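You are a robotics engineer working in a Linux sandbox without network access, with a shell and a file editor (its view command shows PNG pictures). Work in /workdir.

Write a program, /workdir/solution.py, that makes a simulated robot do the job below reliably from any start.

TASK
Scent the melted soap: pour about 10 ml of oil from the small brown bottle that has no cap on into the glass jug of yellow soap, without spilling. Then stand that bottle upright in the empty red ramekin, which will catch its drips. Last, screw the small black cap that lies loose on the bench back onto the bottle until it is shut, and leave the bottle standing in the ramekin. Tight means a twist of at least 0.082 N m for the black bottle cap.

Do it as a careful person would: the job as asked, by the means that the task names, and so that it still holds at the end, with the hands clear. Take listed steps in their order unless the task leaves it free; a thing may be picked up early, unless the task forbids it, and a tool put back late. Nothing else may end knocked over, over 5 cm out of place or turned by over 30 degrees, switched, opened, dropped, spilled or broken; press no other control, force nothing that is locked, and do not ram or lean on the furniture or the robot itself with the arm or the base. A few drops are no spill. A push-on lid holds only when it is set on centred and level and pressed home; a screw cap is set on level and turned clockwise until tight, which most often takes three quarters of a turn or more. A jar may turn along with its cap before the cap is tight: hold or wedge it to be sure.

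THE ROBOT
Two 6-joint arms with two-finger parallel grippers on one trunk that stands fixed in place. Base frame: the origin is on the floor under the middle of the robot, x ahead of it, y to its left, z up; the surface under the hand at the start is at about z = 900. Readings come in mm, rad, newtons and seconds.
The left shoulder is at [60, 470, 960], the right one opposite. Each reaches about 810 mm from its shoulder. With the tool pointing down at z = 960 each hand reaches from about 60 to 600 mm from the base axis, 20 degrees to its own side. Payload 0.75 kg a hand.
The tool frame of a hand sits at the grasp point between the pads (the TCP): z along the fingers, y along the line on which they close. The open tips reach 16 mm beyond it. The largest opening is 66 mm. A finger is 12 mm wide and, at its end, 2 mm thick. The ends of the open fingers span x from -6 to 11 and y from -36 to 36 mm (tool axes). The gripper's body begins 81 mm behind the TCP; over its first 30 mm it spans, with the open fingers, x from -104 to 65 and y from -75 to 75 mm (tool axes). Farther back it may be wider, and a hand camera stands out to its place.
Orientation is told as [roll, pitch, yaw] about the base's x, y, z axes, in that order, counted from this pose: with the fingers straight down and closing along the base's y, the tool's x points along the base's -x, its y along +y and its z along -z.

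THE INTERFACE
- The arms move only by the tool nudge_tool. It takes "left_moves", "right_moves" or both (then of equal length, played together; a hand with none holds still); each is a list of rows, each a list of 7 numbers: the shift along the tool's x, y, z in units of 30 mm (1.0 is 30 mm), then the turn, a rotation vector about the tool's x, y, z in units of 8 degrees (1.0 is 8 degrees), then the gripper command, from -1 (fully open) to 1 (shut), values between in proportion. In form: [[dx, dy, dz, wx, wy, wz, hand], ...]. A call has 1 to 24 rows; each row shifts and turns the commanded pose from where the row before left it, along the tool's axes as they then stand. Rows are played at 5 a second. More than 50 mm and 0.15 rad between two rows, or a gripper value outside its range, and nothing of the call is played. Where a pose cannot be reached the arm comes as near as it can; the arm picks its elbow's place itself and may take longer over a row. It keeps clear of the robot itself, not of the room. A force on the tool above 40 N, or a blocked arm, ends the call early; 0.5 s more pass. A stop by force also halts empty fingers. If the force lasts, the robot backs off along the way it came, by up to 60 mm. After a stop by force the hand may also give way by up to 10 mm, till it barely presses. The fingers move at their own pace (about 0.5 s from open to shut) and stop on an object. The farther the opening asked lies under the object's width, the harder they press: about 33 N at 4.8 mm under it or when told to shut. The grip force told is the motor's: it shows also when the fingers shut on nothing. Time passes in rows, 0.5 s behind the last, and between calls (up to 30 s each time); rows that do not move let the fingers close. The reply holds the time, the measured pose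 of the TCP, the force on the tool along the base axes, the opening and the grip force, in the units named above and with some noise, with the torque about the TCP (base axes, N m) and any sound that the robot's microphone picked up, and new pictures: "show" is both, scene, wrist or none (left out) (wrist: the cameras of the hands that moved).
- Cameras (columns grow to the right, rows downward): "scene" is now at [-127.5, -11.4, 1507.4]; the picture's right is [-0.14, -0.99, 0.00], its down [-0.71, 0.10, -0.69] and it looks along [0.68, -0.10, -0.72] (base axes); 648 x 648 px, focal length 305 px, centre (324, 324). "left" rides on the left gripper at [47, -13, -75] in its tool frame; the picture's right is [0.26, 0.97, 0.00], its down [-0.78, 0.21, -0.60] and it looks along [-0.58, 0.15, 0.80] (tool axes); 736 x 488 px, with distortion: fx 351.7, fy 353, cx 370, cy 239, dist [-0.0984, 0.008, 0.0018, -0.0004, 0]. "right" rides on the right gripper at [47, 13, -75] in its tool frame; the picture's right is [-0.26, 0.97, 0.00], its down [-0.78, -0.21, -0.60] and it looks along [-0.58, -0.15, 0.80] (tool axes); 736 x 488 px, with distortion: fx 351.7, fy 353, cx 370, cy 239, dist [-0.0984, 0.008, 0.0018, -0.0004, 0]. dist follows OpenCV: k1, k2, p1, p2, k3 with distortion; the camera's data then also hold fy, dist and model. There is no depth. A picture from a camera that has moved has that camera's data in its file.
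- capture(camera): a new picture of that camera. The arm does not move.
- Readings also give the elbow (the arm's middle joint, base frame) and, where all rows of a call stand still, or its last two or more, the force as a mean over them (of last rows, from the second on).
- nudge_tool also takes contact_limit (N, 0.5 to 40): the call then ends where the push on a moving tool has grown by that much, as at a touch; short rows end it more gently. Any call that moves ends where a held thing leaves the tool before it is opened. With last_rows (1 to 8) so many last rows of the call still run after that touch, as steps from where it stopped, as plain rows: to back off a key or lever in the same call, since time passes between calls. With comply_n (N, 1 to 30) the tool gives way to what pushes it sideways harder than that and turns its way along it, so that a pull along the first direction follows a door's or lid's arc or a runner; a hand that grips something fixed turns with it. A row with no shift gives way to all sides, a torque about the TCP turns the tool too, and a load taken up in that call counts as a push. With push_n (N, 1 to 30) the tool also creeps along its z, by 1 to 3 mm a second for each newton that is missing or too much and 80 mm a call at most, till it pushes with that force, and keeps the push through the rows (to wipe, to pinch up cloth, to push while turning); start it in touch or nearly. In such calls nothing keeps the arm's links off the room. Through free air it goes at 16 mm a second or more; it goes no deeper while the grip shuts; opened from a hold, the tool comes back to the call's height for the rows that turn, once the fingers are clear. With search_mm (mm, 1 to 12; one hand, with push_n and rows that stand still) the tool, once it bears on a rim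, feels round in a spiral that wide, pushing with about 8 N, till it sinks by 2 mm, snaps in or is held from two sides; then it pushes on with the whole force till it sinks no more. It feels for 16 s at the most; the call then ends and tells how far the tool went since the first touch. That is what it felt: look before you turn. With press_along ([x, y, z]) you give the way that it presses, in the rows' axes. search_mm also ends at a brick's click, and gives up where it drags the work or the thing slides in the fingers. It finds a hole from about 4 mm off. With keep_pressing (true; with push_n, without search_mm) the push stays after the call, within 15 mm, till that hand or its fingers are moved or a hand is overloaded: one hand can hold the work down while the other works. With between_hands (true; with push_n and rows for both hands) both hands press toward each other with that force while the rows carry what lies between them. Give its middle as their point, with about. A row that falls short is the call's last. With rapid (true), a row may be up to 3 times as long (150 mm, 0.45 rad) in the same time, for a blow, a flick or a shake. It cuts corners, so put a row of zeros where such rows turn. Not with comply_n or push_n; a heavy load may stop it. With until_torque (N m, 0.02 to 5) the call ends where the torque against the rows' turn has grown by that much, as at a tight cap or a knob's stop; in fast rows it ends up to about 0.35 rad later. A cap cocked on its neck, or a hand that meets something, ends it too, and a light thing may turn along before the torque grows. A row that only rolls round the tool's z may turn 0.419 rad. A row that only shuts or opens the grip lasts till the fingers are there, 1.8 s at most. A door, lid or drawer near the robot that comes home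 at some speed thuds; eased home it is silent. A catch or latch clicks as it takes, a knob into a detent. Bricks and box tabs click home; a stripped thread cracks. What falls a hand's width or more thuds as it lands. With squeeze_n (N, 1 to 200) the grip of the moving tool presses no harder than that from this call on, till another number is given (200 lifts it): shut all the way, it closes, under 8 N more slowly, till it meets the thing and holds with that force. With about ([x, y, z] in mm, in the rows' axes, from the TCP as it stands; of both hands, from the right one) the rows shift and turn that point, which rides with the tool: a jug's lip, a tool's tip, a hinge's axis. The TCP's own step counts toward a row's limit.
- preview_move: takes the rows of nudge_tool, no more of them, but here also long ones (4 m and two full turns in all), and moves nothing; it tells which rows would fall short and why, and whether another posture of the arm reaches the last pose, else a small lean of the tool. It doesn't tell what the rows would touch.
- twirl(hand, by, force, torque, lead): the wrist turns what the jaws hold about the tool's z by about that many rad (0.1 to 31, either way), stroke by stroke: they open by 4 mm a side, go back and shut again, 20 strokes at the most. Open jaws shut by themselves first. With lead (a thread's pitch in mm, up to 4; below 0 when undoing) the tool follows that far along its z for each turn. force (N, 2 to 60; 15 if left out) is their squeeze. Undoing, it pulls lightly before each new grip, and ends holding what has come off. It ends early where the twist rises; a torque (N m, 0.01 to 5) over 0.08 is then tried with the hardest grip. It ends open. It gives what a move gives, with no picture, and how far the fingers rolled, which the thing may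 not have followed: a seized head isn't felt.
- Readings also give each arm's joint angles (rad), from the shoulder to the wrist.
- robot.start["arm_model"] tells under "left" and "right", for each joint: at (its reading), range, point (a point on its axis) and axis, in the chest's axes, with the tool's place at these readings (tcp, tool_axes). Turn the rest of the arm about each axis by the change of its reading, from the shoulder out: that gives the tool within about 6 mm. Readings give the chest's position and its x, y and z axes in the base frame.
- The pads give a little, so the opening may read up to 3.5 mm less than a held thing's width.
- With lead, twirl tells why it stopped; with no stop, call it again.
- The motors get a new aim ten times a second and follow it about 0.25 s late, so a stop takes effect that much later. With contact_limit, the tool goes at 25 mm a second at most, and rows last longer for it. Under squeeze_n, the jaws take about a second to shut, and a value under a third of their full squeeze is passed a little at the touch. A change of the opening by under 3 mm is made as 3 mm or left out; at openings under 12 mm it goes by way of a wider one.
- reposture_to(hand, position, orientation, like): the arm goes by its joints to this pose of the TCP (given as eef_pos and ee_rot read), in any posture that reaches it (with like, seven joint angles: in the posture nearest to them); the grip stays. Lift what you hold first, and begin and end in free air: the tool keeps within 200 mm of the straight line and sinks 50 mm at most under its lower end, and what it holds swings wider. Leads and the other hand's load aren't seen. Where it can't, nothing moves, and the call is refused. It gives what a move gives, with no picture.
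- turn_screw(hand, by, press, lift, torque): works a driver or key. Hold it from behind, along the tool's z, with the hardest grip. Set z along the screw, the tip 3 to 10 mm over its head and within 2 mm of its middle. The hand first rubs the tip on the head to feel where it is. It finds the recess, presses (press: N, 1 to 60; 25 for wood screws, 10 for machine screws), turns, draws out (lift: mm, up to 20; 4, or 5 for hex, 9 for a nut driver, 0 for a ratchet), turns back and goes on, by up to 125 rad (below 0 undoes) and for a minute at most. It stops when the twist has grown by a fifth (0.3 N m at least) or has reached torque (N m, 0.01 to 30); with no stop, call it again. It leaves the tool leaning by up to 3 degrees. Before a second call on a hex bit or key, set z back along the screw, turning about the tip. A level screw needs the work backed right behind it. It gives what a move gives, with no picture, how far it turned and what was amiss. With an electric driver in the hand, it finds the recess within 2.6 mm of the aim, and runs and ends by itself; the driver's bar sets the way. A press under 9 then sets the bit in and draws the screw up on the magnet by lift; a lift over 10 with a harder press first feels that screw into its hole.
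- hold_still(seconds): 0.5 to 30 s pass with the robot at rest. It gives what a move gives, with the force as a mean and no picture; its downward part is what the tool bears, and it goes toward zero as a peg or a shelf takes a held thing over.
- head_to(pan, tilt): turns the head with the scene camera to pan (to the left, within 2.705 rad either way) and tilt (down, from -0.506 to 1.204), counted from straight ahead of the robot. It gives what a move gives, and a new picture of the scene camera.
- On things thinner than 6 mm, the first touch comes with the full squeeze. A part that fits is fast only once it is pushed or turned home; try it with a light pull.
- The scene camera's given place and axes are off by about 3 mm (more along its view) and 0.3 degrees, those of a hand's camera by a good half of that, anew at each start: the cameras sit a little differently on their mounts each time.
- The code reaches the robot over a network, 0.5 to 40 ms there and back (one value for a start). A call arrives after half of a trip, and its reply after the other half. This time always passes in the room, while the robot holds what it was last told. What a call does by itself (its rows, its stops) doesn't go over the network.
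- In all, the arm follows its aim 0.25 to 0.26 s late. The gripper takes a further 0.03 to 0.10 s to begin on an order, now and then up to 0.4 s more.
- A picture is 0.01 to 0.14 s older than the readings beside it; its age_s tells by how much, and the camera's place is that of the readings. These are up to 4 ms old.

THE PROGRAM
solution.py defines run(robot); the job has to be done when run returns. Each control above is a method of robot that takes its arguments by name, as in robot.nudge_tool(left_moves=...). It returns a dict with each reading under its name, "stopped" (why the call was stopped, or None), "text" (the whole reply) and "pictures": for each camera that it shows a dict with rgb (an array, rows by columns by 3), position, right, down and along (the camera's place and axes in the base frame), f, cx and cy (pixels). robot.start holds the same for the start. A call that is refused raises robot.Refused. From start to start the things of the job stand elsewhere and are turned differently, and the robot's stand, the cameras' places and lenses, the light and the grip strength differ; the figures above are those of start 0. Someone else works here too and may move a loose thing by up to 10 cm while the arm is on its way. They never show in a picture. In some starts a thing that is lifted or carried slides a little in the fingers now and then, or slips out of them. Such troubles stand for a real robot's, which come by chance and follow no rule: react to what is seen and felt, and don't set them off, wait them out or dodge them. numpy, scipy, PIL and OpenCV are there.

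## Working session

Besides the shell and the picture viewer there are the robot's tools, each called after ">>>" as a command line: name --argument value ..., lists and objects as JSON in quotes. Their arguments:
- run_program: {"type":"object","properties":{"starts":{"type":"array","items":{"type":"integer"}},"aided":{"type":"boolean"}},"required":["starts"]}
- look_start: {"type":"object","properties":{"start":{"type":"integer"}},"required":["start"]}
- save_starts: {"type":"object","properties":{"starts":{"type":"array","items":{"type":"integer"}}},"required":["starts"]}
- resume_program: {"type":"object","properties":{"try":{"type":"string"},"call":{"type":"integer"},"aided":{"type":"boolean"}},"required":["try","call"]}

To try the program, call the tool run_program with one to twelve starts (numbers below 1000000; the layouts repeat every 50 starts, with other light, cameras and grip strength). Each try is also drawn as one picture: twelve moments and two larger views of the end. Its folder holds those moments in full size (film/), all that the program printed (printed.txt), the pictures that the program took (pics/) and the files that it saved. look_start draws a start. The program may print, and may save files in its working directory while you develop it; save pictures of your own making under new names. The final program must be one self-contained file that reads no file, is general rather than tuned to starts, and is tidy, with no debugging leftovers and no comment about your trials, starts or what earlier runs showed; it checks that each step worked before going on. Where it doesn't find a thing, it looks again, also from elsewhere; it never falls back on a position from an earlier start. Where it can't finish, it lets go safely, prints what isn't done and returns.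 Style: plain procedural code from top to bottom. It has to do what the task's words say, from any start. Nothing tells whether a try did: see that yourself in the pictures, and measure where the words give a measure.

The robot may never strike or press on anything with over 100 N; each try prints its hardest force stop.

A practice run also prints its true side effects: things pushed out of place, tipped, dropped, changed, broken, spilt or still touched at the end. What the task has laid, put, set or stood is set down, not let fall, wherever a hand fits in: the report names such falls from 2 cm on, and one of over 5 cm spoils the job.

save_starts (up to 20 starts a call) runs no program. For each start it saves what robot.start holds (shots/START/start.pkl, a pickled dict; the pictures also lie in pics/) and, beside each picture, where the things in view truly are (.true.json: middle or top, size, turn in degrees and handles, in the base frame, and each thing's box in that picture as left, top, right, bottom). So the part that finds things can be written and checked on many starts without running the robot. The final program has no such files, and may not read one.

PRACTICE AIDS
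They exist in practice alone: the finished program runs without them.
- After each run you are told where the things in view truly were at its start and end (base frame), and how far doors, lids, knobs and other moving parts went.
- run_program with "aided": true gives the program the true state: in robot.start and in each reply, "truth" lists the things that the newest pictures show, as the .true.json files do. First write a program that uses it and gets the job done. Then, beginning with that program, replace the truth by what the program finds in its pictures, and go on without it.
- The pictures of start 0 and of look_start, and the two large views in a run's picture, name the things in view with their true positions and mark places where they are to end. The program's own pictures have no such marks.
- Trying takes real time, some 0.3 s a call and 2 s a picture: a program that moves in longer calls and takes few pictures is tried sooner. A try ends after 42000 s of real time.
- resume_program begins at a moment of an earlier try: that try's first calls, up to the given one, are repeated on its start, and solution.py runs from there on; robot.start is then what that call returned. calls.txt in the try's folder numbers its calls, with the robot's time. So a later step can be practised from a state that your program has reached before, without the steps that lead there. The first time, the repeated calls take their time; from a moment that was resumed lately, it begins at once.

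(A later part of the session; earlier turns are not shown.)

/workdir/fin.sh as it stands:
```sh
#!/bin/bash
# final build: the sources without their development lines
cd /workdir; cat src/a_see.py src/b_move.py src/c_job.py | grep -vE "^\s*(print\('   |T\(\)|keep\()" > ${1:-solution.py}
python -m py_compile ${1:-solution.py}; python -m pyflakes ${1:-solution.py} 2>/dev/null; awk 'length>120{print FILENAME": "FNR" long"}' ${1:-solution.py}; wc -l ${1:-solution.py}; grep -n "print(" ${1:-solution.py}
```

```bash
cd /workdir && ./fin.sh && cp solution.py final_054.py && sed -n 1,300p solution.py
```

```text
1254 solution.py
1230:        print("The hands are not clear:", trouble)
1251:        print("Done: the soap is scented and the shut bottle stands in the ramekin.")
1254:        print("Not done: " + "; ".join(to_do) + ". Reason: " + str(trouble))
"""Pour oil into the soap, stand the bottle in the ramekin and screw its cap on.

Lengths are in mm and angles in degrees unless they are joint angles (rad).
"""
import re
import time

import cv2
import numpy as np
from scipy.spatial.transform import Rotation

UP = np.array([0.0, 0.0, 1.0])
BENCH = 900.0


class Miss(Exception):
    """A step has not worked this time; the text says why."""


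class GiveUp(Exception):
    """The job cannot be carried on; the text says why."""


def unit(v):
    return v / np.linalg.norm(v, axis=-1, keepdims=True)


def apart(a, b):
    """Distance in the plane of the bench."""
    return float(np.hypot(a[0] - b[0], a[1] - b[1]))


def flat(v):
    return np.array([v[0], v[1], 0.0])


def either_way(most, step):
    """Zero and the multiples of step on both sides of it."""
    return step * np.arange(-(most // step), most // step + 1)


# ---------------------------------------------------------------- seeing
# Every thing of the job is round. It is found by laying its outline on the picture.

def round_thing(profile, spans, rims, step, colour, contrast, floor=-9.0):
    """profile: (height, radius); spans: heights whose sides show well;
    rims: (height, radius, 1 top, -1 bottom or 0 a whole ring, 1 outer arc or -1 the arc across an opening);
    colour: weights of red, green and blue that make the thing stand out by about contrast;
    floor: whatever has less of that colour counts as the same background."""
    heights, radii = np.array(profile, float).T
    h = np.concatenate([np.linspace(a, b, int((b - a) / step) + 2) for a, b in spans])
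    slope = (np.interp(h + 0.3, heights, radii) - np.interp(h - 0.3, heights, radii)) / 0.6
    return dict(side=np.c_[h, np.interp(h, heights, radii), slope], rims=rims, step=step,
                profile=profile, middle=(h.min() + h.max()) / 2,
                colour=np.array(colour, np.float32), contrast=contrast, floor=floor)


DARK = (-1 / 3, -1 / 3, -1 / 3)
BOTTLE_PROFILE = [(0, 14.5), (2, 16.3), (49, 16.3), (52.3, 15.4), (62.5, 7.8), (78.6, 7.65)]
NECK_SPANS = [(54, 60.5), (66.5, 68.5), (76.5, 77.3)]
MOUTH = (78.5, 7.3, 1, 1)
BOTTLE = round_thing(BOTTLE_PROFILE, [(4, 48)] + NECK_SPANS, [(1, 15, -1, 1), MOUTH], 1.5, DARK, 0.3)
BOTTLE_TOP = round_thing(BOTTLE_PROFILE, [(44, 48)] + NECK_SPANS, [MOUTH], 0.6, DARK, 0.25)
NECK_FROM_BELOW = round_thing(BOTTLE_PROFILE[:-1] + [(62.6, 9.5), (66.4, 9.5)], [(54, 60.5), (63.3, 65.3)],
                              [MOUTH], 0.6, DARK, 0.25)
BOTTLE_FROM_ABOVE = round_thing(BOTTLE_PROFILE, [(51.5, 52)], [(51.5, 15.5, 0, 1)], 1.0, (1.1, -1.6, 0.35), 0.06)
CAP = round_thing([(0, 11), (16, 11)], [(1.5, 14)], [(0, 11, -1, 1), (15.8, 10.6, 1, 1)], 1.0, DARK, 0.4)
CAP_OPENING = round_thing([(0, 8.85), (1, 8.85)], [(0, 0.1)], [(0, 8.85, 0, 1)], 0.6, DARK, 0.12, -0.24)
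RAMEKIN = round_thing([(0, 42.8), (35, 43.7), (37, 44.6), (46, 44.6)], [(5, 33), (38, 43)],
                      [(2, 42.4, -1, 1), (46.4, 42.3, 1, -1)], 2.5, (1, -1, 0), 0.15)
RAMEKIN_RIM = round_thing(RAMEKIN["profile"], [(43, 43.5)], [(45, 44.6, 1, 1)], 2.0, (1, -2, 1), 0.1)
JUG = round_thing([(0, 58), (109, 75)], [(30, 104)], [(26, 62, -1, 1), (107, 75, 1, 1)], 4.0,
                  (-0.42, -0.42, 1.08), 0.08)


def capped_bottle(proud):
    """The bottle with its cap standing that much higher than a shut one."""
    profile = BOTTLE_PROFILE[:-1] + [(66 + proud, 7.8), (66.3 + proud, 11), (82.3 + proud, 11)]
    spans = [(44, 48), (54, 60.5), (68 + proud, 80 + proud)]
    return round_thing(profile, spans, [(82.1 + proud, 10.6, 1, 1)], 1.0, DARK, 0.3)


def project(camera, points):
    """Pixels of points given in the base frame."""
    axes = np.array([camera["right"], camera["down"], camera["along"]], float)
    q = (np.asarray(points, float) - camera["position"]) @ axes.T
    depth = np.maximum(q[..., 2], 1.0)
    x, y = np.clip(q[..., 0] / depth, -1.7, 1.7), np.clip(q[..., 1] / depth, -1.7, 1.7)
    if "dist" in camera:
        k1, k2, p1, p2, k3 = camera["dist"]
        s = x * x + y * y
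        gain = 1 + s * (k1 + s * (k2 + s * k3))
        x, y = (x * gain + 2 * p1 * x * y + p2 * (s + 2 * x * x),
                y * gain + 2 * p2 * x * y + p1 * (s + 2 * y * y))
    return np.stack([camera["f"] * x + camera["cx"], camera.get("fy", camera["f"]) * y + camera["cy"]], -1) - 0.5


def sample(camera, image, points):
    """Values of a one-channel image where the points show; NaN outside it."""
    pixels = project(camera, points).astype(np.float32)
    row = pixels.reshape(-1, 2)
    grid = np.r_[row, np.zeros((512 - len(row) % 512, 2), np.float32)].reshape(-1, 512, 2)
    values = cv2.remap(image, grid, None, cv2.INTER_LINEAR, borderValue=np.nan)
    return values.ravel()[:len(row)].reshape(pixels.shape[:-1])


def tint(camera, thing):
    """How much of the thing's colour each pixel has, whatever the light; NaN where the view is blocked."""
    rgb = cv2.GaussianBlur(camera["rgb"].astype(np.float32), (0, 0), 0.7)
    light = np.float32(np.percentile(rgb[::4, ::4].mean(-1), 80))
    image = np.maximum(rgb @ thing["colour"] / light, thing["floor"])
    if "blocked" in camera:
        image[camera["blocked"] > 0] = np.nan
    return image


def block(camera, points):
    """Marks the part of the picture that the hull of these points covers as not to be used."""
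    mask = camera.setdefault("blocked", np.zeros(camera["rgb"].shape[:2], np.uint8))
    hull = cv2.convexHull(project(camera, points).astype(np.int32))
    cv2.fillConvexPoly(mask, hull, 1)
    cv2.polylines(mask, [hull], True, 1, 5)


def outline(camera, thing, foot, axis):
    """Points of the thing's outline as this camera sees it, with their outward normals."""
    offset = camera["position"] - foot
    eye = offset @ axis
    distance = np.linalg.norm(offset - eye * axis)
    near = (offset - eye * axis) / distance
    across = np.cross(axis, near)
    h, r, slope = thing["side"].T
    cos = (r - slope * (h - eye)) / distance
    h, r, slope, cos = (v[np.abs(cos) < 0.8, None] for v in (h, r, slope, cos))
    points, normals = [], []
    for sign in (-1, 1):
        out = cos * near + sign * np.sqrt(1 - cos * cos) * across
        points.append(foot + h * axis + r * out)
        normals.append(unit(out - slope * axis))
    for h, r, end, arc in thing["rims"]:
        angle = np.arange(0, 2 * np.pi, thing["step"] / r)[:, None]
        shows = (np.cos(angle[:, 0]) - r / distance) * np.sign((h - eye) * end) * arc > 0.25
        out = (np.cos(angle) * near + np.sin(angle) * across)[shows | (end == 0)]
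        rim = foot + h * axis + r * out
        normal = unit(np.cross(np.cross(axis, out), rim - camera["position"]))
        points.append(rim)
        normals.append(normal * np.sign(np.sum(normal * (arc * out + end * axis), 1))[:, None])
    return np.concatenate(points), np.concatenate(normals)


def best_shift(camera, image, thing, foot, axis, shifts, gap):
    """The shifted place at which the outline parts the thing's colour from the rest best."""
    points, normals = outline(camera, thing, foot, axis)
    every = max(1, len(points) // 70)
    points, normals = points[::every] + shifts[:, None], gap * normals[::every]
    step = sample(camera, image, points - normals) - sample(camera, image, points + normals)
    seen = np.maximum(np.isfinite(step).sum(1), max(0.6 * len(normals), 20))
    score = np.nansum(np.clip(step / thing["contrast"], -1, 1), 1) / seen
    return foot + shifts[score.argmax()], float(score.max())


def fit_edges(camera, image, thing, foot, axis, free_tilt, free_height=30.0):
    """Draws the outline onto the nearest edges. Gives foot, axis and the share of it that fits."""
    middle = foot + axis * thing["middle"]
    middle0, axis0 = middle, axis
    prior = 1 / np.array([30, 30, free_height] + [np.radians(free_tilt)] * 3)
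    pixel = np.linalg.norm(middle - camera["position"]) / camera["f"]
    for reach in (3, 2, 1.5, 1, 1):
        points, normals = outline(camera, thing, middle - axis * thing["middle"], axis)
        reach = max(reach * thing["step"] ** 0.5, 2.5 * pixel)
        t = np.arange(-reach - 2 * pixel, reach + 2 * pixel, pixel / 2)
        values = sample(camera, image, points[:, None] + t[:, None] * normals[:, None])
        drop, t = values[:, :-6] - values[:, 6:], t[3:-3]
        seen = np.isfinite(drop).all(1)
        drop = np.nan_to_num(drop)
        at, row = np.clip(drop.argmax(1), 1, len(t) - 2), np.arange(len(points))
        before, peak, after = drop[row, at - 1], drop[row, at], drop[row, at + 1]
        edge = t[at] + pixel / 4 * np.clip((before - after) / np.minimum(before - 2 * peak + after, -1e-6), -2, 2)
        found = seen & (peak > thing["contrast"] / 3)
        design = np.c_[normals, np.cross(points - middle, normals)]
        pull = np.r_[middle0 - middle, np.cross(axis, axis0)]
        change = np.zeros(6)
        for scale in (reach / 2, reach / 4, pixel):
            weight = found / (1 + ((edge - design @ change) / max(scale, pixel)) ** 2) / (3 * pixel)
            change = np.linalg.lstsq(np.r_[design * weight[:, None], np.diag(prior)],
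                                     np.r_[edge * weight, pull * prior], rcond=None)[0]
        middle, axis = middle + change[:3], unit(axis + np.cross(change[3:], axis))
    fits = found & (np.abs(edge - design @ change) < max(0.4 * thing["step"], 0.5, 1.2 * pixel))
    return middle - axis * thing["middle"], axis, fits.sum() / max(seen.sum(), 0.5 * len(points), 1)


def find_near(camera, thing, foot, axis=UP, side=10.0, depth=10.0, free_tilt=4.0):
    """The thing within side of the line of sight to where it is expected, and depth along it."""
    image = tint(camera, thing)
    sight = unit(foot + axis * thing["middle"] - camera["position"])
    right = unit(np.cross(sight, camera["down"]))
    step = max(2.0, thing["step"])
    grid = np.meshgrid(either_way(side, step), either_way(side, step), either_way(depth, 8.0))
    shifts = np.stack(grid, -1).reshape(-1, 3) @ np.array([right, np.cross(sight, right), sight])
    middle, places = foot + axis * thing["middle"], []
    for lean in either_way(1.25 * free_tilt, 5.0):
        leaning = Rotation.from_rotvec(lean * sight, degrees=True).apply(axis)
        places.append(best_shift(camera, image, thing, middle - leaning * thing["middle"], leaning, shifts,
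                                 0.75 * step) + (leaning, abs(lean)))
    foot, score, axis, _ = max(places, key=lambda place: place[1] - 0.01 * place[3])
    foot, axis, share = fit_edges(camera, image, thing, foot, axis, free_tilt)
    return dict(foot=foot, axis=axis, score=score, share=share)


def find_on_bench(camera, thing, middle=(550.0, -60.0), half=(270.0, 480.0)):
    """The place on this part of the bench that looks most like the thing, as score and foot."""
    image = tint(camera, thing)
    tile = np.arange(-28.0, 29.0, 4.0)
    shifts = np.stack(np.meshgrid(tile, tile, [0.0]), -1).reshape(-1, 3)
    gap = 1.2 * (np.linalg.norm(camera["position"] - [500, 0, BENCH]) / camera["f"])
    xs, ys = (middle[k] + np.arange(-half[k], half[k] + 1, 60.0) for k in (0, 1))
    foot, score = max((best_shift(camera, image, thing, np.array([x, y, BENCH]), UP, shifts, gap)
                       for x in xs for y in ys), key=lambda place: place[1])
    return score, fit_edges(camera, image, thing, foot, UP, 0.01, 0.01)[0]


# ---------------------------------------------------------------- moving
# A pose is [x, y, z, tilt, roll, lean]. The tool always faces away from its own shoulder, which
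# keeps the wrist from flipping: tilt raises the fingers from straight down toward level, lean
# swings them to the left and roll turns the tool about them.

SHOULDER = {"left": np.array([60.0, 470.0, 960.0]), "right": np.array([60.0, -470.0, 960.0])}
UPPER_ARM, FOREARM, HAND = 306.0, 300.0, 200.0
STRETCH, FULL_STRETCH = 570.0, 590.0
FINGERS_DOWN = np.diag([-1.0, 1.0, -1.0])
WIDEST = 66.0

state = {}
arms = {}


def outward(hand, point):
    return unit(flat(point[:3] - SHOULDER[hand]))


def bearing(hand, point):
    out = outward(hand, point)
    return np.degrees(np.arctan2(out[1], out[0]))


def tool_axes(hand, pose):
    facing = Rotation.from_euler("ZYX", [bearing(hand, pose), -pose[3], pose[5]], degrees=True)
    return facing.as_matrix() @ FINGERS_DOWN @ Rotation.from_euler("z", pose[4], degrees=True).as_matrix()


def reading(hand, name):
    return state["readings"][hand + "_" + name]


def tool_frame(hand):
    axes = Rotation.from_euler("xyz", reading(hand, "ee_rot")).as_matrix() @ FINGERS_DOWN
    return np.array(reading(hand, "eef_pos"), float), axes


def measured(hand):
    point, axes = tool_frame(hand)
    local = Rotation.from_euler("z", -bearing(hand, point), degrees=True).as_matrix() @ axes @ FINGERS_DOWN
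    tilt, lean, roll = Rotation.from_matrix(local).as_euler("YXZ", degrees=True)
    return np.r_[point, -tilt, -roll, lean]


def wrist(hand, point, tilt):
    """The wrist's distance out from the shoulder and height above it."""
    tilt = np.radians(tilt)
    return apart(point, SHOULDER[hand]) - HAND * np.sin(tilt), point[2] - SHOULDER[hand][2] + HAND * np.cos(tilt)


def in_reach(hand, point, tilt, stretch=STRETCH):
    return np.hypot(*wrist(hand, point, tilt)) <= stretch


def least_tilt(hand, point, lowest, highest):
    """The steepest tool within these tilts that reaches the point, or None."""
    return next((tilt for tilt in np.arange(lowest, highest + 0.5) if in_reach(hand, point, tilt)), None)


def joints(hand, pose):
    """Waist, shoulder, elbow and wrist angle for a pose."""
    out, up = wrist(hand, pose, pose[3])
    span, line = min(np.hypot(out, up), UPPER_ARM + FOREARM - 1), np.arctan2(out, up)
    upper = line - np.arccos((UPPER_ARM ** 2 + span ** 2 - FOREARM ** 2) / (2 * UPPER_ARM * span))
    fore = line + np.arccos((FOREARM ** 2 + span ** 2 - UPPER_ARM ** 2) / (2 * FOREARM * span))
    return np.array([np.radians(bearing(hand, pose)), upper, fore - upper, np.pi - np.radians(pose[3]) - fore])


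def with_joints(hand, pose, angles):
    links = np.cumsum(angles[1:])
    out, up = np.array([np.sin(links), np.cos(links)]) @ [UPPER_ARM, FOREARM, HAND]
    point = SHOULDER[hand] + [out * np.cos(angles[0]), out * np.sin(angles[0]), up]
    return np.r_[point, 180 - np.degrees(links[2]), pose[4:]]


def joint_lag(hand, pose, way):
    """How far each joint comes to rest short of its command after moving that way (+1 or -1)."""
    load = (apart(pose, SHOULDER[hand]) - 150 * np.sin(np.radians(pose[3])) - 500) / 100
```

```bash
cd /workdir && sed -n 300,555p solution.py
```

```text
    load = (apart(pose, SHOULDER[hand]) - 150 * np.sin(np.radians(pose[3])) - 500) / 100
    sag = np.array([0, -19 - 7 * load, 0.5, -4])
    friction = np.array([2.8, 20 + 4 * load, 7, 4])
    return (sag + way * friction) / 1000


def take_readings(reply):
    state.update(readings=reply, scene=reply["pictures"].get("scene"))
    return reply


def resync(hand):
    """Takes the command to be where an unloaded arm would have it."""
    arm, pose = arms[hand], measured(hand)
    arm["bias"] = np.zeros(4)
    arm["sent"] = with_joints(hand, pose, joints(hand, pose) + joint_lag(hand, pose, arm["way"]))


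def wait(seconds):
    take_readings(state["robot"].hold_still(seconds=seconds))


def rows_through(hand, poses):
    """The rows of one call that lead through these poses, each with the number of poses that it leaves behind."""
    arm, rows, passed = arms[hand], [], []
    for number, pose in enumerate(poses):
        start, change = arm["sent"], pose - arm["sent"]
        count = int(max(np.linalg.norm(change[:3]) / 45, (np.linalg.norm(change[3:])
                        + abs(bearing(hand, pose) - bearing(hand, start))) / 8.4)) + 1
        for k in range(1, min(count, 24 - len(rows)) + 1):
            target, axes = start + change * k / count, tool_axes(hand, arm["sent"])
            turn = Rotation.from_matrix(axes.T @ tool_axes(hand, target)).as_rotvec(degrees=True)
            rows.append(np.r_[axes.T @ (target - arm["sent"])[:3] / 30, turn / 8, arm["grip"]].tolist())
            passed.append(number + (k == count))
            arm["sent"] = target
    return rows, passed


def play(hand, poses):
    """Commands one hand through these poses; it is a miss if it is stopped. With the arm stretched out,
    the joints' friction alone can stop it by force, so it then goes on for as long as it gets ahead."""
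    arm, stuck = arms[hand], 0
    while poses:
        before, (rows, passed) = measured(hand), rows_through(hand, poses)
        reply = take_readings(state["robot"].nudge_tool(**{hand + "_moves": rows}))
        pose = measured(hand)
        if reply["stopped"]:
            arm["sent"], row = pose, re.search(r"row (\d+)", reply["stopped"])
            stuck += 1 if np.linalg.norm(pose - before) > 3 else 5
            if not row or "force" not in reply["stopped"] or in_reach(hand, pose, pose[3], 520) or stuck > 9:
                arm.update(aim=pose.copy(), bias=np.zeros(4))
                raise Miss(reply["stopped"])
            poses = poses[min(([0] + passed)[int(row[1]) - 1], len(poses) - 1):]
        else:
            poses = poses[passed[-1]:]
            if "out of reach" in reply["text"] and not poses:
                resync(hand)


def go(hand, point=None, tilt=None, roll=None, lean=None, step=28.0, turn=6.0, free=True):
    """Moves the TCP along a straight line, leading each joint by its friction.
    step and turn are per row; free says that the tool ends in free air."""
    arm, start = arms[hand], measured(hand)
    start[4:] = arm["sent"][4:]
    aim = arm["aim"].copy()
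    for place, value in ((slice(0, 3), point), (3, tilt), (4, roll), (5, lean)):
        if value is not None:
            aim[place] = value
    change = aim - start
    swing = np.linalg.norm(change[3:]) + abs(bearing(hand, aim) - bearing(hand, start))
    count = int(max(np.linalg.norm(change[:3]) / step, swing / turn)) + 1
    path = [start + change * k / count for k in range(count + 1)]
    angles = [joints(hand, pose) for pose in path]
    poses, anchor, way = [], angles[0], arm["way"]
    for k in range(1, count + 1):
        moves = np.abs(angles[k] - anchor) > 0.0015
        way = np.where(moves, np.sign(angles[k] - anchor), way)
        anchor = np.where(moves, angles[k], anchor)
        for i in (0, 1) if k == 1 and (way != arm["way"]).any() else (k,):
            poses.append(with_joints(hand, path[i], angles[i] + joint_lag(hand, path[i], way) + arm["bias"]))
    arm["aim"], arm["way"] = aim, way
    play(hand, poses + poses[-1:])
    pose = measured(hand)
    if free and np.linalg.norm((pose - aim)[:3]) < 25:
        lag = joints(hand, arm["sent"]) - joints(hand, pose)
        arm["bias"] = np.clip(lag - joint_lag(hand, pose, way), -0.04, 0.04)


def shift(hand, by, **options):
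    return go(hand, measured(hand)[:3] + by, **options)


def settle(hand, within=1.0, tries=3):
    """Repeats the last move's end until the tool is that close to it."""
    for _ in range(tries):
        error = arms[hand]["aim"] - measured(hand)
        if np.linalg.norm(error[:3]) < within and abs(error[3]) < 0.8 * within:
            return
        go(hand)


def send_joints(hand, angles):
    """Commands these joint angles. A joint whose command stays the same is held still by its friction."""
    arm = arms[hand]
    play(hand, [with_joints(hand, arm["sent"], angles)] * 2)
    arm["aim"][:4] = measured(hand)[:4]


def trim(hand, by, tries=4):
    """A fine shift across the fingers, made with the waist and the wrist alone."""
    arm, goal = arms[hand], measured(hand)[:3] + by
    for _ in range(tries):
        pose = measured(hand)
        across = tool_axes(hand, np.r_[pose[:4], 0, 0]).T @ (goal - pose[:3])
        miss = np.array([across[1], 0, 0, across[0]])
        miss[np.abs(miss) < 0.3] = 0
        if not miss.any():
            return
        way = np.where(miss, np.sign(miss), arm["way"])
        slack = 0.55 * (joint_lag(hand, pose, way) - joint_lag(hand, pose, arm["way"]))
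        arm["way"] = way
        send_joints(hand, joints(hand, arm["sent"]) + slack + miss / [apart(pose, SHOULDER[hand]), 1, 1, HAND])


def sink(hand, depth):
    """Lowers the tool with the shoulder alone, or presses with about 1 N for each mm that is blocked.
    Gives how far the tool went down."""
    arm, pose = arms[hand], measured(hand)
    arm["way"][1] = np.sign(depth)
    angles = joints(hand, arm["sent"])
    angles[1] = (joints(hand, pose) + joint_lag(hand, pose, arm["way"]) + arm["bias"])[1]
    send_joints(hand, angles + [0, depth / apart(pose, SHOULDER[hand]), 0, 0])
    return pose[2] - measured(hand)[2]


def lower(hand, most):
    """Lowers the tool till it is blocked (True) or has gone down that far (False)."""
    floor = measured(hand)[2] - most
    while measured(hand)[2] > floor:
        if sink(hand, 6) < 1.5 and sink(hand, 10) < 1.5:
            return True
    return False


def hover_at(hand, low, high):
    """Brings the tool to between these heights with the shoulder alone."""
    arm = arms[hand]
    for _ in range(9):
        pose, way = measured(hand), arm["way"].copy()
        if low < pose[2] < high:
            return
        way[1] = 1 if pose[2] > low else -1
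        slack = 0.5 * (joint_lag(hand, pose, way) - joint_lag(hand, pose, arm["way"]))
        arm["way"] = way
        send_joints(hand, joints(hand, arm["sent"]) + slack + [0, 0.007 * way[1], 0, 0])


def relax(hand):
    """Ends every push, so that the tool stays where it is when it lets go."""
    arm, pose = arms[hand], measured(hand)
    arm["way"] = np.zeros(4)
    send_joints(hand, joints(hand, pose) + joint_lag(hand, pose, arm["way"]) + arm["bias"])


def twist(hand):
    """The torque against a clockwise turn of the fingers, in N m."""
    return -float(tool_frame(hand)[1][:, 2] @ reading(hand, "wrist_torque"))


def roll_to(hand, roll):
    """Turns the tool about its fingers and nothing else."""
    arm = arms[hand]
    arm["aim"][4] = roll
    play(hand, [np.r_[arm["sent"][:4], roll, arm["sent"][5]]] * 2)


def set_gap(hand, gap):
    """Opens or shuts the fingers; gives the gap that they come to."""
    arms[hand]["grip"] = 1 - 2 * gap / WIDEST
    play(hand, [arms[hand]["sent"]] * 3)
    return reading(hand, "finger_gap")


def begin(robot):
    state.clear()
    state.update(robot=robot, places={}, poured=0.0)
    take_readings(robot.start)
    for hand in SHOULDER:
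        arms[hand] = dict(sent=measured(hand), aim=measured(hand), way=np.zeros(4), bias=np.zeros(4),
                          grip=-1.0, holds=None, gap=WIDEST, offset=np.zeros(3), slant=np.zeros(2))


def rise(hand):
    """Up to above everything on the bench. A slanting hand draws back on the way if it is empty or far out."""
    pose = measured(hand)
    if pose[2] < 1050:
        straight = pose[3] < 15 or (arms[hand]["holds"] and in_reach(hand, np.r_[pose[:2], 1070], min(pose[3], 55)))
        back = outward(hand, pose) * (not straight)
        for by, tilt, step in ((30 * UP - 20 * back, pose[3], 10),
                               ((1070 - pose[2]) * UP - 70 * back, min(pose[3], 55), 24)):
            above = pose[:3] + by
            while not in_reach(hand, above, tilt, FULL_STRETCH):
                above -= 3 * outward(hand, above)
            go(hand, above, tilt, step=step)


def park(hand, tilt=15):
    """Up and out to the hand's own side, clear of the bench and of the scene camera's view."""
    rise(hand)
    rest = np.array([300.0, SHOULDER[hand][1], 1150.0])
    if apart(measured(hand), rest) > 60:
        go(hand, rest, tilt, 0, 0, step=38, turn=7.5)


def hand_picture(hand):
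    """A picture of the hand's camera with its own fingers marked as blocked."""
    camera = dict(state["robot"].capture(camera=hand)["pictures"][hand])
    point, axes = tool_frame(hand)
    for sign in (-1, 1):
        tip, root = (np.array([(x, sign * (reading(hand, "finger_gap") / 2 + y), z)
                               for x in (-width, width) for y in thickness])
                     for z, width, thickness in ((16.5, 6.5, (0.5, 3.5)), (-52, 29, (5, 26))))
        block(camera, point + np.concatenate(np.linspace(tip, root, 6)) @ axes.T)
    return camera


def plumb(hand, point):
    """The true vertical as it lies in this hand's readings."""
    out = outward(hand, point)
    return unit(UP + np.radians(arms[hand]["slant"]) @ np.array([out, np.cross(UP, out)]))


def sight(hand, thing, foot, side, depth=None, axis=None, camera=None, least=0.45, free_tilt=4.0):
    """Looks for the thing near foot with the hand's camera; None if it is not there."""
    axis = plumb(hand, foot) if axis is None else axis
    seen = find_near(camera or hand_picture(hand), thing, foot, axis, side, depth or side, free_tilt)
    return seen if seen["score"] > least and seen["share"] > 0.75 * least else None


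def note_slant(hand, seen, trust=0.6):
    """A standing thing shows how the true vertical lies in this hand's readings."""
    out = outward(hand, seen["foot"])
    slant = np.degrees([seen["axis"] @ out, seen["axis"] @ np.cross(UP, out)])
    arms[hand]["slant"] = trust * slant + (1 - trust) * arms[hand]["slant"]


def level(hand, tilt):
    """Tilt, roll and lean that truly give this tilt, with the fingers closing level."""
    forward, sideways = arms[hand]["slant"]
    if tilt < 15:
        return tilt - forward, 0.0, -sideways
    return tilt - forward, -sideways / np.sin(np.radians(tilt)), 0.0


# ---------------------------------------------------------------- finding, holding and letting go
```

>>> run_program --starts '[162,163,164,165,166,167,168,169,170,171,172,173]'

```text
start 162: the program ran to its end; ended at 382 s after 355 calls; force stops 0; side effects: none; picture: runs/054_start162/film.png
truly, at the start (base frame, mm): lemongrass oil bottle middle [438.0, 142.0, 939.0], turned 170.0 degrees; glass measuring jug middle [682.0, 109.0, 954.0], turned 111.0 degrees; ramekin middle [440.0, 289.0, 923.0], turned -173.0 degrees
truly, at the end (base frame, mm): lemongrass oil bottle middle [432.0, 289.0, 947.0], turned -161.0 degrees; glass measuring jug middle [682.0, 109.0, 954.0], turned 111.0 degrees; ramekin middle [436.0, 290.0, 923.0], turned -158.0 degrees; black bottle cap middle [432.0, 289.0, 982.0], turned 69.0 degrees; kitchen scale middle [636.0, 561.0, 909.0], turned -86.0 degrees
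truly, parts that move: spray button slides from 0 (shut) to 6 (open) mm: -0 at the start, -0 to -0 on the way, -0 at the end; kitchen scale tare button slides from 0 (shut) to 2 (open) mm: -0 at the start, -0 to -0 on the way, -0 at the end; on key of the thermometer slides from 0 (shut) to 2 (open) mm: -0 at the start, -0 to -0 on the way, -0 at the end
Done: the soap is scented and the shut bottle stands in the ramekin.

start 163: the program ran to its end; ended at 356 s after 343 calls; force stops 0; side effects: none; picture: runs/054_start163/film.png
truly, at the start (base frame, mm): lemongrass oil bottle middle [423.0, -116.0, 939.0], turned 38.0 degrees; glass measuring jug middle [711.0, -150.0, 954.0], turned 112.0 degrees; ramekin middle [418.0, 82.0, 923.0], turned -49.0 degrees; microwave time dial middle [642.0, 537.0, 1046.0], turned to 0.0 degrees (shut 0.0, open 330.0); microwave start button middle [653.0, 516.0, 946.0], slid to -0.0 (shut 0.0, open 2.0); microwave stop button middle [649.0, 559.0, 946.0], slid to -0.0 (shut 0.0, open 2.0); black bottle cap middle [601.0, -272.0, 908.0], turned -85.0 degrees; soap mould middle [668.0, -411.0, 914.0], turned -85.0 degrees
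truly, at the end (base frame, mm): lemongrass oil bottle middle [413.0, 84.0, 947.0], turned 59.0 degrees; glass measuring jug middle [711.0, -150.0, 954.0], turned 112.0 degrees; ramekin middle [413.0, 85.0, 923.0], turned -42.0 degrees; microwave time dial middle [642.0, 537.0, 1046.0], turned to 0.0 degrees (shut 0.0, open 330.0); microwave start button middle [653.0, 516.0, 946.0], slid to -0.0 (shut 0.0, open 2.0); microwave stop button middle [649.0, 559.0, 946.0], slid to -0.0 (shut 0.0, open 2.0); black bottle cap middle [413.0, 84.0, 982.0], turned 120.0 degrees; soap mould middle [668.0, -411.0, 914.0], turned -85.0 degrees
truly, parts that move: microwave time dial turns from 0 (shut) to 330 (open) degrees: 0 at the start, 0 to 0 on the way, 0 at the end; microwave start button slides from 0 (shut) to 2 (open) mm: -0 at the start, -0 to -0 on the way, -0 at the end; microwave stop button slides from 0 (shut) to 2 (open) mm: -0 at the start, -0 to -0 on the way, -0 at the end; kitchen scale tare button slides from 0 (shut) to 2 (open) mm: -0 at the start, -0 to -0 on the way, -0 at the end; spray button slides from 0 (shut) to 6 (open) mm: -0 at the start, -0 to -0 on the way, -0 at the end
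Done: the soap is scented and the shut bottle stands in the ramekin.

start 164: the program ran to its end; ended at 378 s after 371 calls; force stops 0; side effects: none; picture: runs/054_start164/film.png
truly, at the start (base frame, mm): lemongrass oil bottle middle [464.0, -57.0, 939.0], turned 104.0 degrees; glass measuring jug middle [627.0, -37.0, 954.0], turned 108.0 degrees; ramekin middle [379.0, 101.0, 923.0], turned -82.0 degrees; kitchen scale tare button middle [518.0, 359.0, 919.0], slid to -0.0 (shut 0.0, open 2.0); microwave time dial middle [598.0, 653.0, 1046.0], turned to 0.0 degrees (shut 0.0, open 330.0); soap mould middle [574.0, -420.0, 914.0], turned -88.0 degrees; kitchen scale middle [602.0, 417.0, 909.0], turned -88.0 degrees; microwave start button middle [607.0, 631.0, 946.0], slid to -0.0 (shut 0.0, open 2.0); soap mould middle [570.0, -295.0, 914.0], turned -88.0 degrees; microwave stop button middle [606.0, 675.0, 946.0], slid to -0.0 (shut 0.0, open 2.0)
truly, at the end (base frame, mm): lemongrass oil bottle middle [371.0, 121.0, 947.0], turned -173.0 degrees; glass measuring jug middle [627.0, -37.0, 954.0], turned 108.0 degrees; ramekin middle [378.0, 102.0, 923.0], turned -62.0 degrees; kitchen scale tare button middle [518.0, 359.0, 919.0], slid to -0.0 (shut 0.0, open 2.0); soap mould middle [574.0, -420.0, 914.0], turned -88.0 degrees; microwave time dial middle [598.0, 653.0, 1046.0], turned to 0.0 degrees (shut 0.0, open 330.0); kitchen scale middle [602.0, 417.0, 909.0], turned -88.0 degrees; black bottle cap middle [371.0, 121.0, 982.0], turned 95.0 degrees; soap mould middle [570.0, -295.0, 914.0], turned -88.0 degrees; microwave start button middle [607.0, 631.0, 946.0], slid to -0.0 (shut 0.0, open 2.0); microwave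 stop button middle [606.0, 675.0, 946.0], slid to -0.0 (shut 0.0, open 2.0); soap mould middle [674.0, -417.0, 914.0], turned -88.0 degrees
truly, parts that move: kitchen scale tare button slides from 0 (shut) to 2 (open) mm: -0 at the start, -0 to -0 on the way, -0 at the end; microwave time dial turns from 0 (shut) to 330 (open) degrees: 0 at the start, 0 to 0 on the way, 0 at the end; microwave start button slides from 0 (shut) to 2 (open) mm: -0 at the start, -0 to -0 on the way, -0 at the end; microwave stop button slides from 0 (shut) to 2 (open) mm: -0 at the start, -0 to -0 on the way, -0 at the end; spray button slides from 0 (shut) to 6 (open) mm: -0 at the start, -0 to -0 on the way, -0 at the end; on key of the thermometer slides from 0 (shut) to 2 (open) mm: -0 at the start, -0 to -0 on the way, -0 at the end
Done: the soap is scented and the shut bottle stands in the ramekin.

start 165: the program ran to its end; ended at 327 s after 304 calls; force stops 0; side effects: none; picture: runs/054_start165/film.png
truly, at the start (base frame, mm): lemongrass oil bottle middle [408.0, -118.0, 939.0], turned 175.0 degrees; glass measuring jug middle [675.0, -169.0, 954.0], turned 101.0 degrees; ramekin middle [479.0, 137.0, 923.0], turned 52.0 degrees; black bottle cap middle [544.0, -268.0, 908.0], turned -96.0 degrees
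truly, at the end (base frame, mm): lemongrass oil bottle middle [475.0, 142.0, 947.0], turned -138.0 degrees; glass measuring jug middle [675.0, -169.0, 954.0], turned 101.0 degrees; ramekin middle [480.0, 135.0, 923.0], turned 50.0 degrees; soap mould middle [572.0, -542.0, 914.0], turned -96.0 degrees; soap mould middle [584.0, -418.0, 914.0], turned -96.0 degrees; black bottle cap middle [475.0, 142.0, 982.0], turned 89.0 degrees; soap mould middle [671.0, -552.0, 914.0], turned -96.0 degrees
truly, parts that move: kitchen scale tare button slides from 0 (shut) to 2 (open) mm: -0 at the start, -0 to -0 on the way, -0 at the end; spray button slides from 0 (shut) to 6 (open) mm: -0 at the start, -0 to -0 on the way, -0 at the end
Done: the soap is scented and the shut bottle stands in the ramekin.

start 166: the program ran to its end; ended at 330 s after 314 calls; force stops 0; side effects: none; picture: runs/054_start166/film.png
truly, at the start (base frame, mm): lemongrass oil bottle middle [363.0, -44.0, 939.0], turned -156.0 degrees; glass measuring jug middle [649.0, -133.0, 954.0], turned 105.0 degrees; ramekin middle [362.0, 115.0, 923.0], turned 85.0 degrees; soap mould middle [576.0, -513.0, 914.0], turned -91.0 degrees; microwave time dial middle [653.0, 557.0, 1046.0], turned to 0.0 degrees (shut 0.0, open 330.0); soap mould middle [579.0, -388.0, 914.0], turned -91.0 degrees; black bottle cap middle [526.0, -242.0, 908.0], turned -91.0 degrees; microwave start button middle [662.0, 535.0, 946.0], slid to -0.0 (shut 0.0, open 2.0); microwave stop button middle [663.0, 579.0, 946.0], slid to -0.0 (shut 0.0, open 2.0)
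truly, at the end (base frame, mm): lemongrass oil bottle middle [359.0, 117.0, 947.0], turned -148.0 degrees; glass measuring jug middle [649.0, -133.0, 954.0], turned 105.0 degrees; ramekin middle [362.0, 113.0, 923.0], turned 90.0 degrees; soap mould middle [576.0, -513.0, 914.0], turned -91.0 degrees; soap mould middle [579.0, -388.0, 914.0], turned -91.0 degrees; microwave time dial middle [653.0, 557.0, 1046.0], turned to 0.0 degrees (shut 0.0, open 330.0); black bottle cap middle [359.0, 117.0, 982.0], turned 101.0 degrees; microwave start button middle [662.0, 535.0, 946.0], slid to -0.0 (shut 0.0, open 2.0); microwave stop button middle [663.0, 579.0, 946.0], slid to -0.0 (shut 0.0, open 2.0); soap mould middle [676.0, -515.0, 914.0], turned -91.0 degrees; kitchen scale middle [646.0, 321.0, 909.0], turned -91.0 degrees
truly, parts that move: microwave time dial turns from 0 (shut) to 330 (open) degrees: 0 at the start, 0 to 0 on the way, 0 at the end; microwave start button slides from 0 (shut) to 2 (open) mm: -0 at the start, -0 to -0 on the way, -0 at the end; microwave stop button slides from 0 (shut) to 2 (open) mm: -0 at the start, -0 to -0 on the way, -0 at the end; kitchen scale tare button slides from 0 (shut) to 2 (open) mm: -0 at the start, -0 to -0 on the way, -0 at the end; spray button slides from 0 (shut) to 6 (open) mm: -0 at the start, -0 to -0 on the way, -0 at the end
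Done: the soap is scented and the shut bottle stands in the ramekin.

start 167: the program ran to its end; ended at 360 s after 342 calls; force stops 0; side effects: none; picture: runs/054_start167/film.png
truly, at the start (base frame, mm): lemongrass oil bottle middle [494.0, -130.0, 939.0], turned 61.0 degrees; glass measuring jug middle [672.0, -104.0, 954.0], turned 100.0 degrees; ramekin middle [463.0, 198.0, 923.0], turned -156.0 degrees; soap mould middle [564.0, -475.0, 914.0], turned -96.0 degrees; soap mould middle [578.0, -351.0, 914.0], turned -96.0 degrees; black bottle cap middle [540.0, -201.0, 908.0], turned -96.0 degrees; soap mould middle [664.0, -486.0, 914.0], turned -96.0 degrees
truly, at the end (base frame, mm): lemongrass oil bottle middle [466.0, 202.0, 947.0], turned 108.0 degrees; glass measuring jug middle [672.0, -104.0, 954.0], turned 100.0 degrees; ramekin middle [461.0, 198.0, 923.0], turned -147.0 degrees; soap mould middle [564.0, -475.0, 914.0], turned -96.0 degrees; black bottle cap middle [466.0, 202.0, 982.0], turned 114.0 degrees; soap mould middle [578.0, -351.0, 914.0], turned -96.0 degrees; soap mould middle [664.0, -486.0, 914.0], turned -96.0 degrees
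truly, parts that move: spray button slides from 0 (shut) to 6 (open) mm: -0 at the start, -0 to -0 on the way, -0 at the end; kitchen scale tare button slides from 0 (shut) to 2 (open) mm: -0 at the start, -0 to -0 on the way, -0 at the end
Done: the soap is scented and the shut bottle stands in the ramekin.

start 168: the program ran to its end; ended at 370 s after 344 calls; force stops 0; side effects: none; picture: runs/054_start168/film.png
truly, at the start (base frame, mm): lemongrass oil bottle middle [534.0, -79.0, 939.0], turned 61.0 degrees; glass measuring jug middle [662.0, -220.0, 954.0], turned 100.0 degrees; ramekin middle [439.0, -33.0, 923.0], turned 21.0 degrees; black bottle cap middle [530.0, -317.0, 908.0], turned -97.0 degrees; microwave time dial middle [734.0, 466.0, 1046.0], turned to 0.0 degrees (shut 0.0, open 330.0)
truly, at the end (base frame, mm): lemongrass oil bottle middle [435.0, -16.0, 947.0], turned 105.0 degrees; glass measuring jug middle [662.0, -220.0, 954.0], turned 100.0 degrees; ramekin middle [436.0, -33.0, 923.0], turned 32.0 degrees; soap mould middle [568.0, -467.0, 914.0], turned -97.0 degrees; soap mould middle [553.0, -591.0, 914.0], turned -97.0 degrees; soap mould middle [667.0, -479.0, 914.0], turned -97.0 degrees; soap mould middle [653.0, -603.0, 914.0], turned -97.0 degrees; microwave time dial middle [734.0, 466.0, 1046.0], turned to 0.0 degrees (shut 0.0, open 330.0)
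truly, parts that move: microwave time dial turns from 0 (shut) to 330 (open) degrees: 0 at the start, 0 to 0 on the way, 0 at the end; kitchen scale tare button slides from 0 (shut) to 2 (open) mm: -0 at the start, -0 to -0 on the way, -0 at the end; spray button slides from 0 (shut) to 6 (open) mm: -0 at the start, -0 to -0 on the way, -0 at the end
Done: the soap is scented and the shut bottle stands in the ramekin.

start 169: the program ran to its end; ended at 351 s after 342 calls; force stops 0; side effects: none; picture: runs/054_start169/film.png
truly, at the start (base frame, mm): lemongrass oil bottle middle [439.0, 11.0, 939.0], turned 12.0 degrees; glass measuring jug middle [645.0, -120.0, 954.0], turned 102.0 degrees; ramekin middle [472.0, 171.0, 923.0], turned -89.0 degrees; soap mould middle [552.0, -495.0, 914.0], turned -94.0 degrees; soap mould middle [561.0, -370.0, 914.0], turned -94.0 degrees; black bottle cap middle [516.0, -222.0, 908.0], turned -94.0 degrees; microwave time dial middle [687.0, 569.0, 1046.0], turned to 0.0 degrees (shut 0.0, open 330.0); soap mould middle [651.0, -502.0, 914.0], turned -94.0 degrees; soap mould middle [661.0, -378.0, 914.0], turned -94.0 degrees
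truly, at the end (base frame, mm): lemongrass oil bottle middle [367.0, 201.0, 947.0], turned 35.0 degrees; glass measuring jug middle [645.0, -120.0, 954.0], turned 102.0 degrees; ramekin middle [368.0, 193.0, 923.0], turned -78.0 degrees; black bottle cap middle [367.0, 201.0, 982.0], turned 63.0 degrees; soap mould middle [552.0, -495.0, 914.0], turned -94.0 degrees; soap mould middle [561.0, -370.0, 914.0], turned -94.0 degrees; microwave time dial middle [687.0, 569.0, 1046.0], turned to 0.0 degrees (shut 0.0, open 330.0); soap mould middle [651.0, -502.0, 914.0], turned -94.0 degrees; soap mould middle [661.0, -378.0, 914.0], turned -94.0 degrees
truly, parts that move: microwave time dial turns from 0 (shut) to 330 (open) degrees: 0 at the start, 0 to 0 on the way, 0 at the end; kitchen scale tare button slides from 0 (shut) to 2 (open) mm: -0 at the start, -0 to -0 on the way, -0 at the end; spray button slides from 0 (shut) to 6 (open) mm: -0 at the start, -0 to -0 on the way, -0 at the end; microwave start button slides from 0 (shut) to 2 (open) mm: -0 at the start, -0 to -0 on the way, -0 at the end
Done: the soap is scented and the shut bottle stands in the ramekin.

start 170: the program ran to its end; ended at 369 s after 355 calls; force stops 0; side effects: none; picture: runs/054_start170/film.png
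truly, at the start (base frame, mm): lemongrass oil bottle middle [344.0, -92.0, 939.0], turned -106.0 degrees; glass measuring jug middle [642.0, -72.0, 954.0], turned 105.0 degrees; ramekin middle [392.0, 130.0, 923.0], turned 97.0 degrees; kitchen scale tare button middle [554.0, 329.0, 919.0], slid to -0.0 (shut 0.0, open 2.0); black bottle cap middle [519.0, -180.0, 908.0], turned -91.0 degrees; microwave time dial middle [649.0, 619.0, 1046.0], turned to 0.0 degrees (shut 0.0, open 330.0); kitchen scale middle [641.0, 382.0, 909.0], turned -91.0 degrees; soap mould middle [570.0, -326.0, 914.0], turned -91.0 degrees; microwave start button middle [658.0, 596.0, 946.0], slid to -0.0 (shut 0.0, open 2.0); microwave stop button middle [659.0, 640.0, 946.0], slid to -0.0 (shut 0.0, open 2.0)
truly, at the end (base frame, mm): lemongrass oil bottle middle [380.0, 153.0, 947.0], turned -19.0 degrees; glass measuring jug middle [642.0, -72.0, 954.0], turned 105.0 degrees; ramekin middle [386.0, 133.0, 923.0], turned 109.0 degrees; soap mould middle [568.0, -451.0, 914.0], turned -91.0 degrees; black bottle cap middle [380.0, 153.0, 982.0], turned 138.0 degrees; soap mould middle [570.0, -326.0, 914.0], turned -91.0 degrees; microwave time dial middle [649.0, 619.0, 1046.0], turned to 0.0 degrees (shut 0.0, open 330.0); kitchen scale middle [641.0, 382.0, 909.0], turned -91.0 degrees; microwave start button middle [658.0, 596.0, 946.0], slid to -0.0 (shut 0.0, open 2.0); soap mould middle [668.0, -454.0, 914.0], turned -91.0 degrees; microwave stop button middle [659.0, 640.0, 946.0], slid to -0.0 (shut 0.0, open 2.0)
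truly, parts that move: kitchen scale tare button slides from 0 (shut) to 2 (open) mm: -0 at the start, -0 to -0 on the way, -0 at the end; microwave time dial turns from 0 (shut) to 330 (open) degrees: 0 at the start, 0 to 0 on the way, 0 at the end; microwave start button slides from 0 (shut) to 2 (open) mm: -0 at the start, -0 to -0 on the way, -0 at the end; microwave stop button slides from 0 (shut) to 2 (open) mm: -0 at the start, -0 to -0 on the way, -0 at the end; spray button slides from 0 (shut) to 6 (open) mm: -0 at the start, -0 to -0 on the way, -0 at the end
Done: the soap is scented and the shut bottle stands in the ramekin.

start 171: the program ran to its end; ended at 386 s after 374 calls; force stops 0; side effects: none; picture: runs/054_start171/film.png
truly, at the start (base frame, mm): lemongrass oil bottle middle [419.0, -184.0, 939.0], turned -74.0 degrees; glass measuring jug middle [691.0, -151.0, 954.0], turned 102.0 degrees; ramekin middle [433.0, 114.0, 923.0], turned -154.0 degrees; black bottle cap middle [561.0, -252.0, 908.0], turned -95.0 degrees
truly, at the end (base frame, mm): lemongrass oil bottle middle [435.0, 113.0, 947.0], turned -43.0 degrees; glass measuring jug middle [691.0, -151.0, 954.0], turned 102.0 degrees; ramekin middle [435.0, 113.0, 923.0], turned -141.0 degrees; soap mould middle [593.0, -526.0, 914.0], turned -95.0 degrees; soap mould middle [604.0, -401.0, 914.0], turned -95.0 degrees; black bottle cap middle [435.0, 113.0, 982.0], turned 103.0 degrees
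truly, parts that move: spray button slides from 0 (shut) to 6 (open) mm: -0 at the start, -0 to -0 on the way, -0 at the end; kitchen scale tare button slides from 0 (shut) to 2 (open) mm: -0 at the start, -0 to -0 on the way, -0 at the end; on key of the thermometer slides from 0 (shut) to 2 (open) mm: -0 at the start, -0 to -0 on the way, -0 at the end
Done: the soap is scented and the shut bottle stands in the ramekin.

start 172: the program ran to its end; ended at 364 s after 348 calls; force stops 0; side effects: none; picture: runs/054_start172/film.png
truly, at the start (base frame, mm): lemongrass oil bottle middle [484.0, -61.0, 939.0], turned 77.0 degrees; glass measuring jug middle [663.0, -94.0, 954.0], turned 103.0 degrees; ramekin middle [538.0, 135.0, 923.0], turned 16.0 degrees; black bottle cap middle [535.0, -197.0, 908.0], turned -94.0 degrees; microwave time dial middle [703.0, 595.0, 1046.0], turned to 0.0 degrees (shut 0.0, open 330.0); soap mould middle [580.0, -345.0, 914.0], turned -94.0 degrees
truly, at the end (base frame, mm): lemongrass oil bottle middle [544.0, 138.0, 947.0], turned 130.0 degrees; glass measuring jug middle [663.0, -94.0, 954.0], turned 103.0 degrees; ramekin middle [541.0, 135.0, 923.0], turned 25.0 degrees; soap mould middle [571.0, -470.0, 914.0], turned -94.0 degrees; soap mould middle [580.0, -345.0, 914.0], turned -94.0 degrees; microwave time dial middle [703.0, 595.0, 1046.0], turned to 0.0 degrees (shut 0.0, open 330.0); soap mould middle [671.0, -477.0, 914.0], turned -94.0 degrees; black bottle cap middle [544.0, 138.0, 982.0], turned 131.0 degrees
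truly, parts that move: microwave time dial turns from 0 (shut) to 330 (open) degrees: 0 at the start, 0 to 0 on the way, 0 at the end; kitchen scale tare button slides from 0 (shut) to 2 (open) mm: -0 at the start, -0 to -0 on the way, -0 at the end; spray button slides from 0 (shut) to 6 (open) mm: -0 at the start, -0 to -0 on the way, -0 at the end; on key of the thermometer slides from 0 (shut) to 2 (open) mm: -0 at the start, -0 to -0 on the way, -0 at the end
Done: the soap is scented and the shut bottle stands in the ramekin.

start 173: the program ran to its end; ended at 357 s after 345 calls; force stops 0; side effects: none; picture: runs/054_start173/film.png
truly, at the start (base frame, mm): lemongrass oil bottle middle [377.0, 21.0, 939.0], turned -133.0 degrees; glass measuring jug middle [664.0, -99.0, 954.0], turned 101.0 degrees; ramekin middle [565.0, 135.0, 923.0], turned 166.0 degrees; soap mould middle [565.0, -473.0, 914.0], turned -95.0 degrees; soap mould middle [576.0, -348.0, 914.0], turned -95.0 degrees; kitchen scale tare button middle [603.0, 307.0, 919.0], slid to -0.0 (shut 0.0, open 2.0); black bottle cap middle [534.0, -199.0, 908.0], turned -95.0 degrees; soap mould middle [665.0, -482.0, 914.0], turned -95.0 degrees; microwave time dial middle [717.0, 589.0, 1046.0], turned to 0.0 degrees (shut 0.0, open 330.0)
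truly, at the end (base frame, mm): lemongrass oil bottle middle [562.0, 144.0, 947.0], turned -98.0 degrees; glass measuring jug middle [664.0, -99.0, 954.0], turned 101.0 degrees; ramekin middle [562.0, 142.0, 923.0], turned 173.0 degrees; soap mould middle [565.0, -473.0, 914.0], turned -95.0 degrees; soap mould middle [576.0, -348.0, 914.0], turned -95.0 degrees; soap mould middle [665.0, -482.0, 914.0], turned -95.0 degrees; black bottle cap middle [562.0, 144.0, 982.0], turned 73.0 degrees; microwave time dial middle [717.0, 589.0, 1046.0], turned to 0.0 degrees (shut 0.0, open 330.0)
truly, parts that move: kitchen scale tare button slides from 0 (shut) to 2 (open) mm: -0 at the start, -0 to -0 on the way, -0 at the end; microwave time dial turns from 0 (shut) to 330 (open) degrees: 0 at the start, 0 to 0 on the way, 0 at the end; spray button slides from 0 (shut) to 6 (open) mm: -0 at the start, -0 to -0 on the way, -0 at the end; microwave start button slides from 0 (shut) to 2 (open) mm: -0 at the start, -0 to -0 on the way, -0 at the end
Done: the soap is scented and the shut bottle stands in the ramekin.
```

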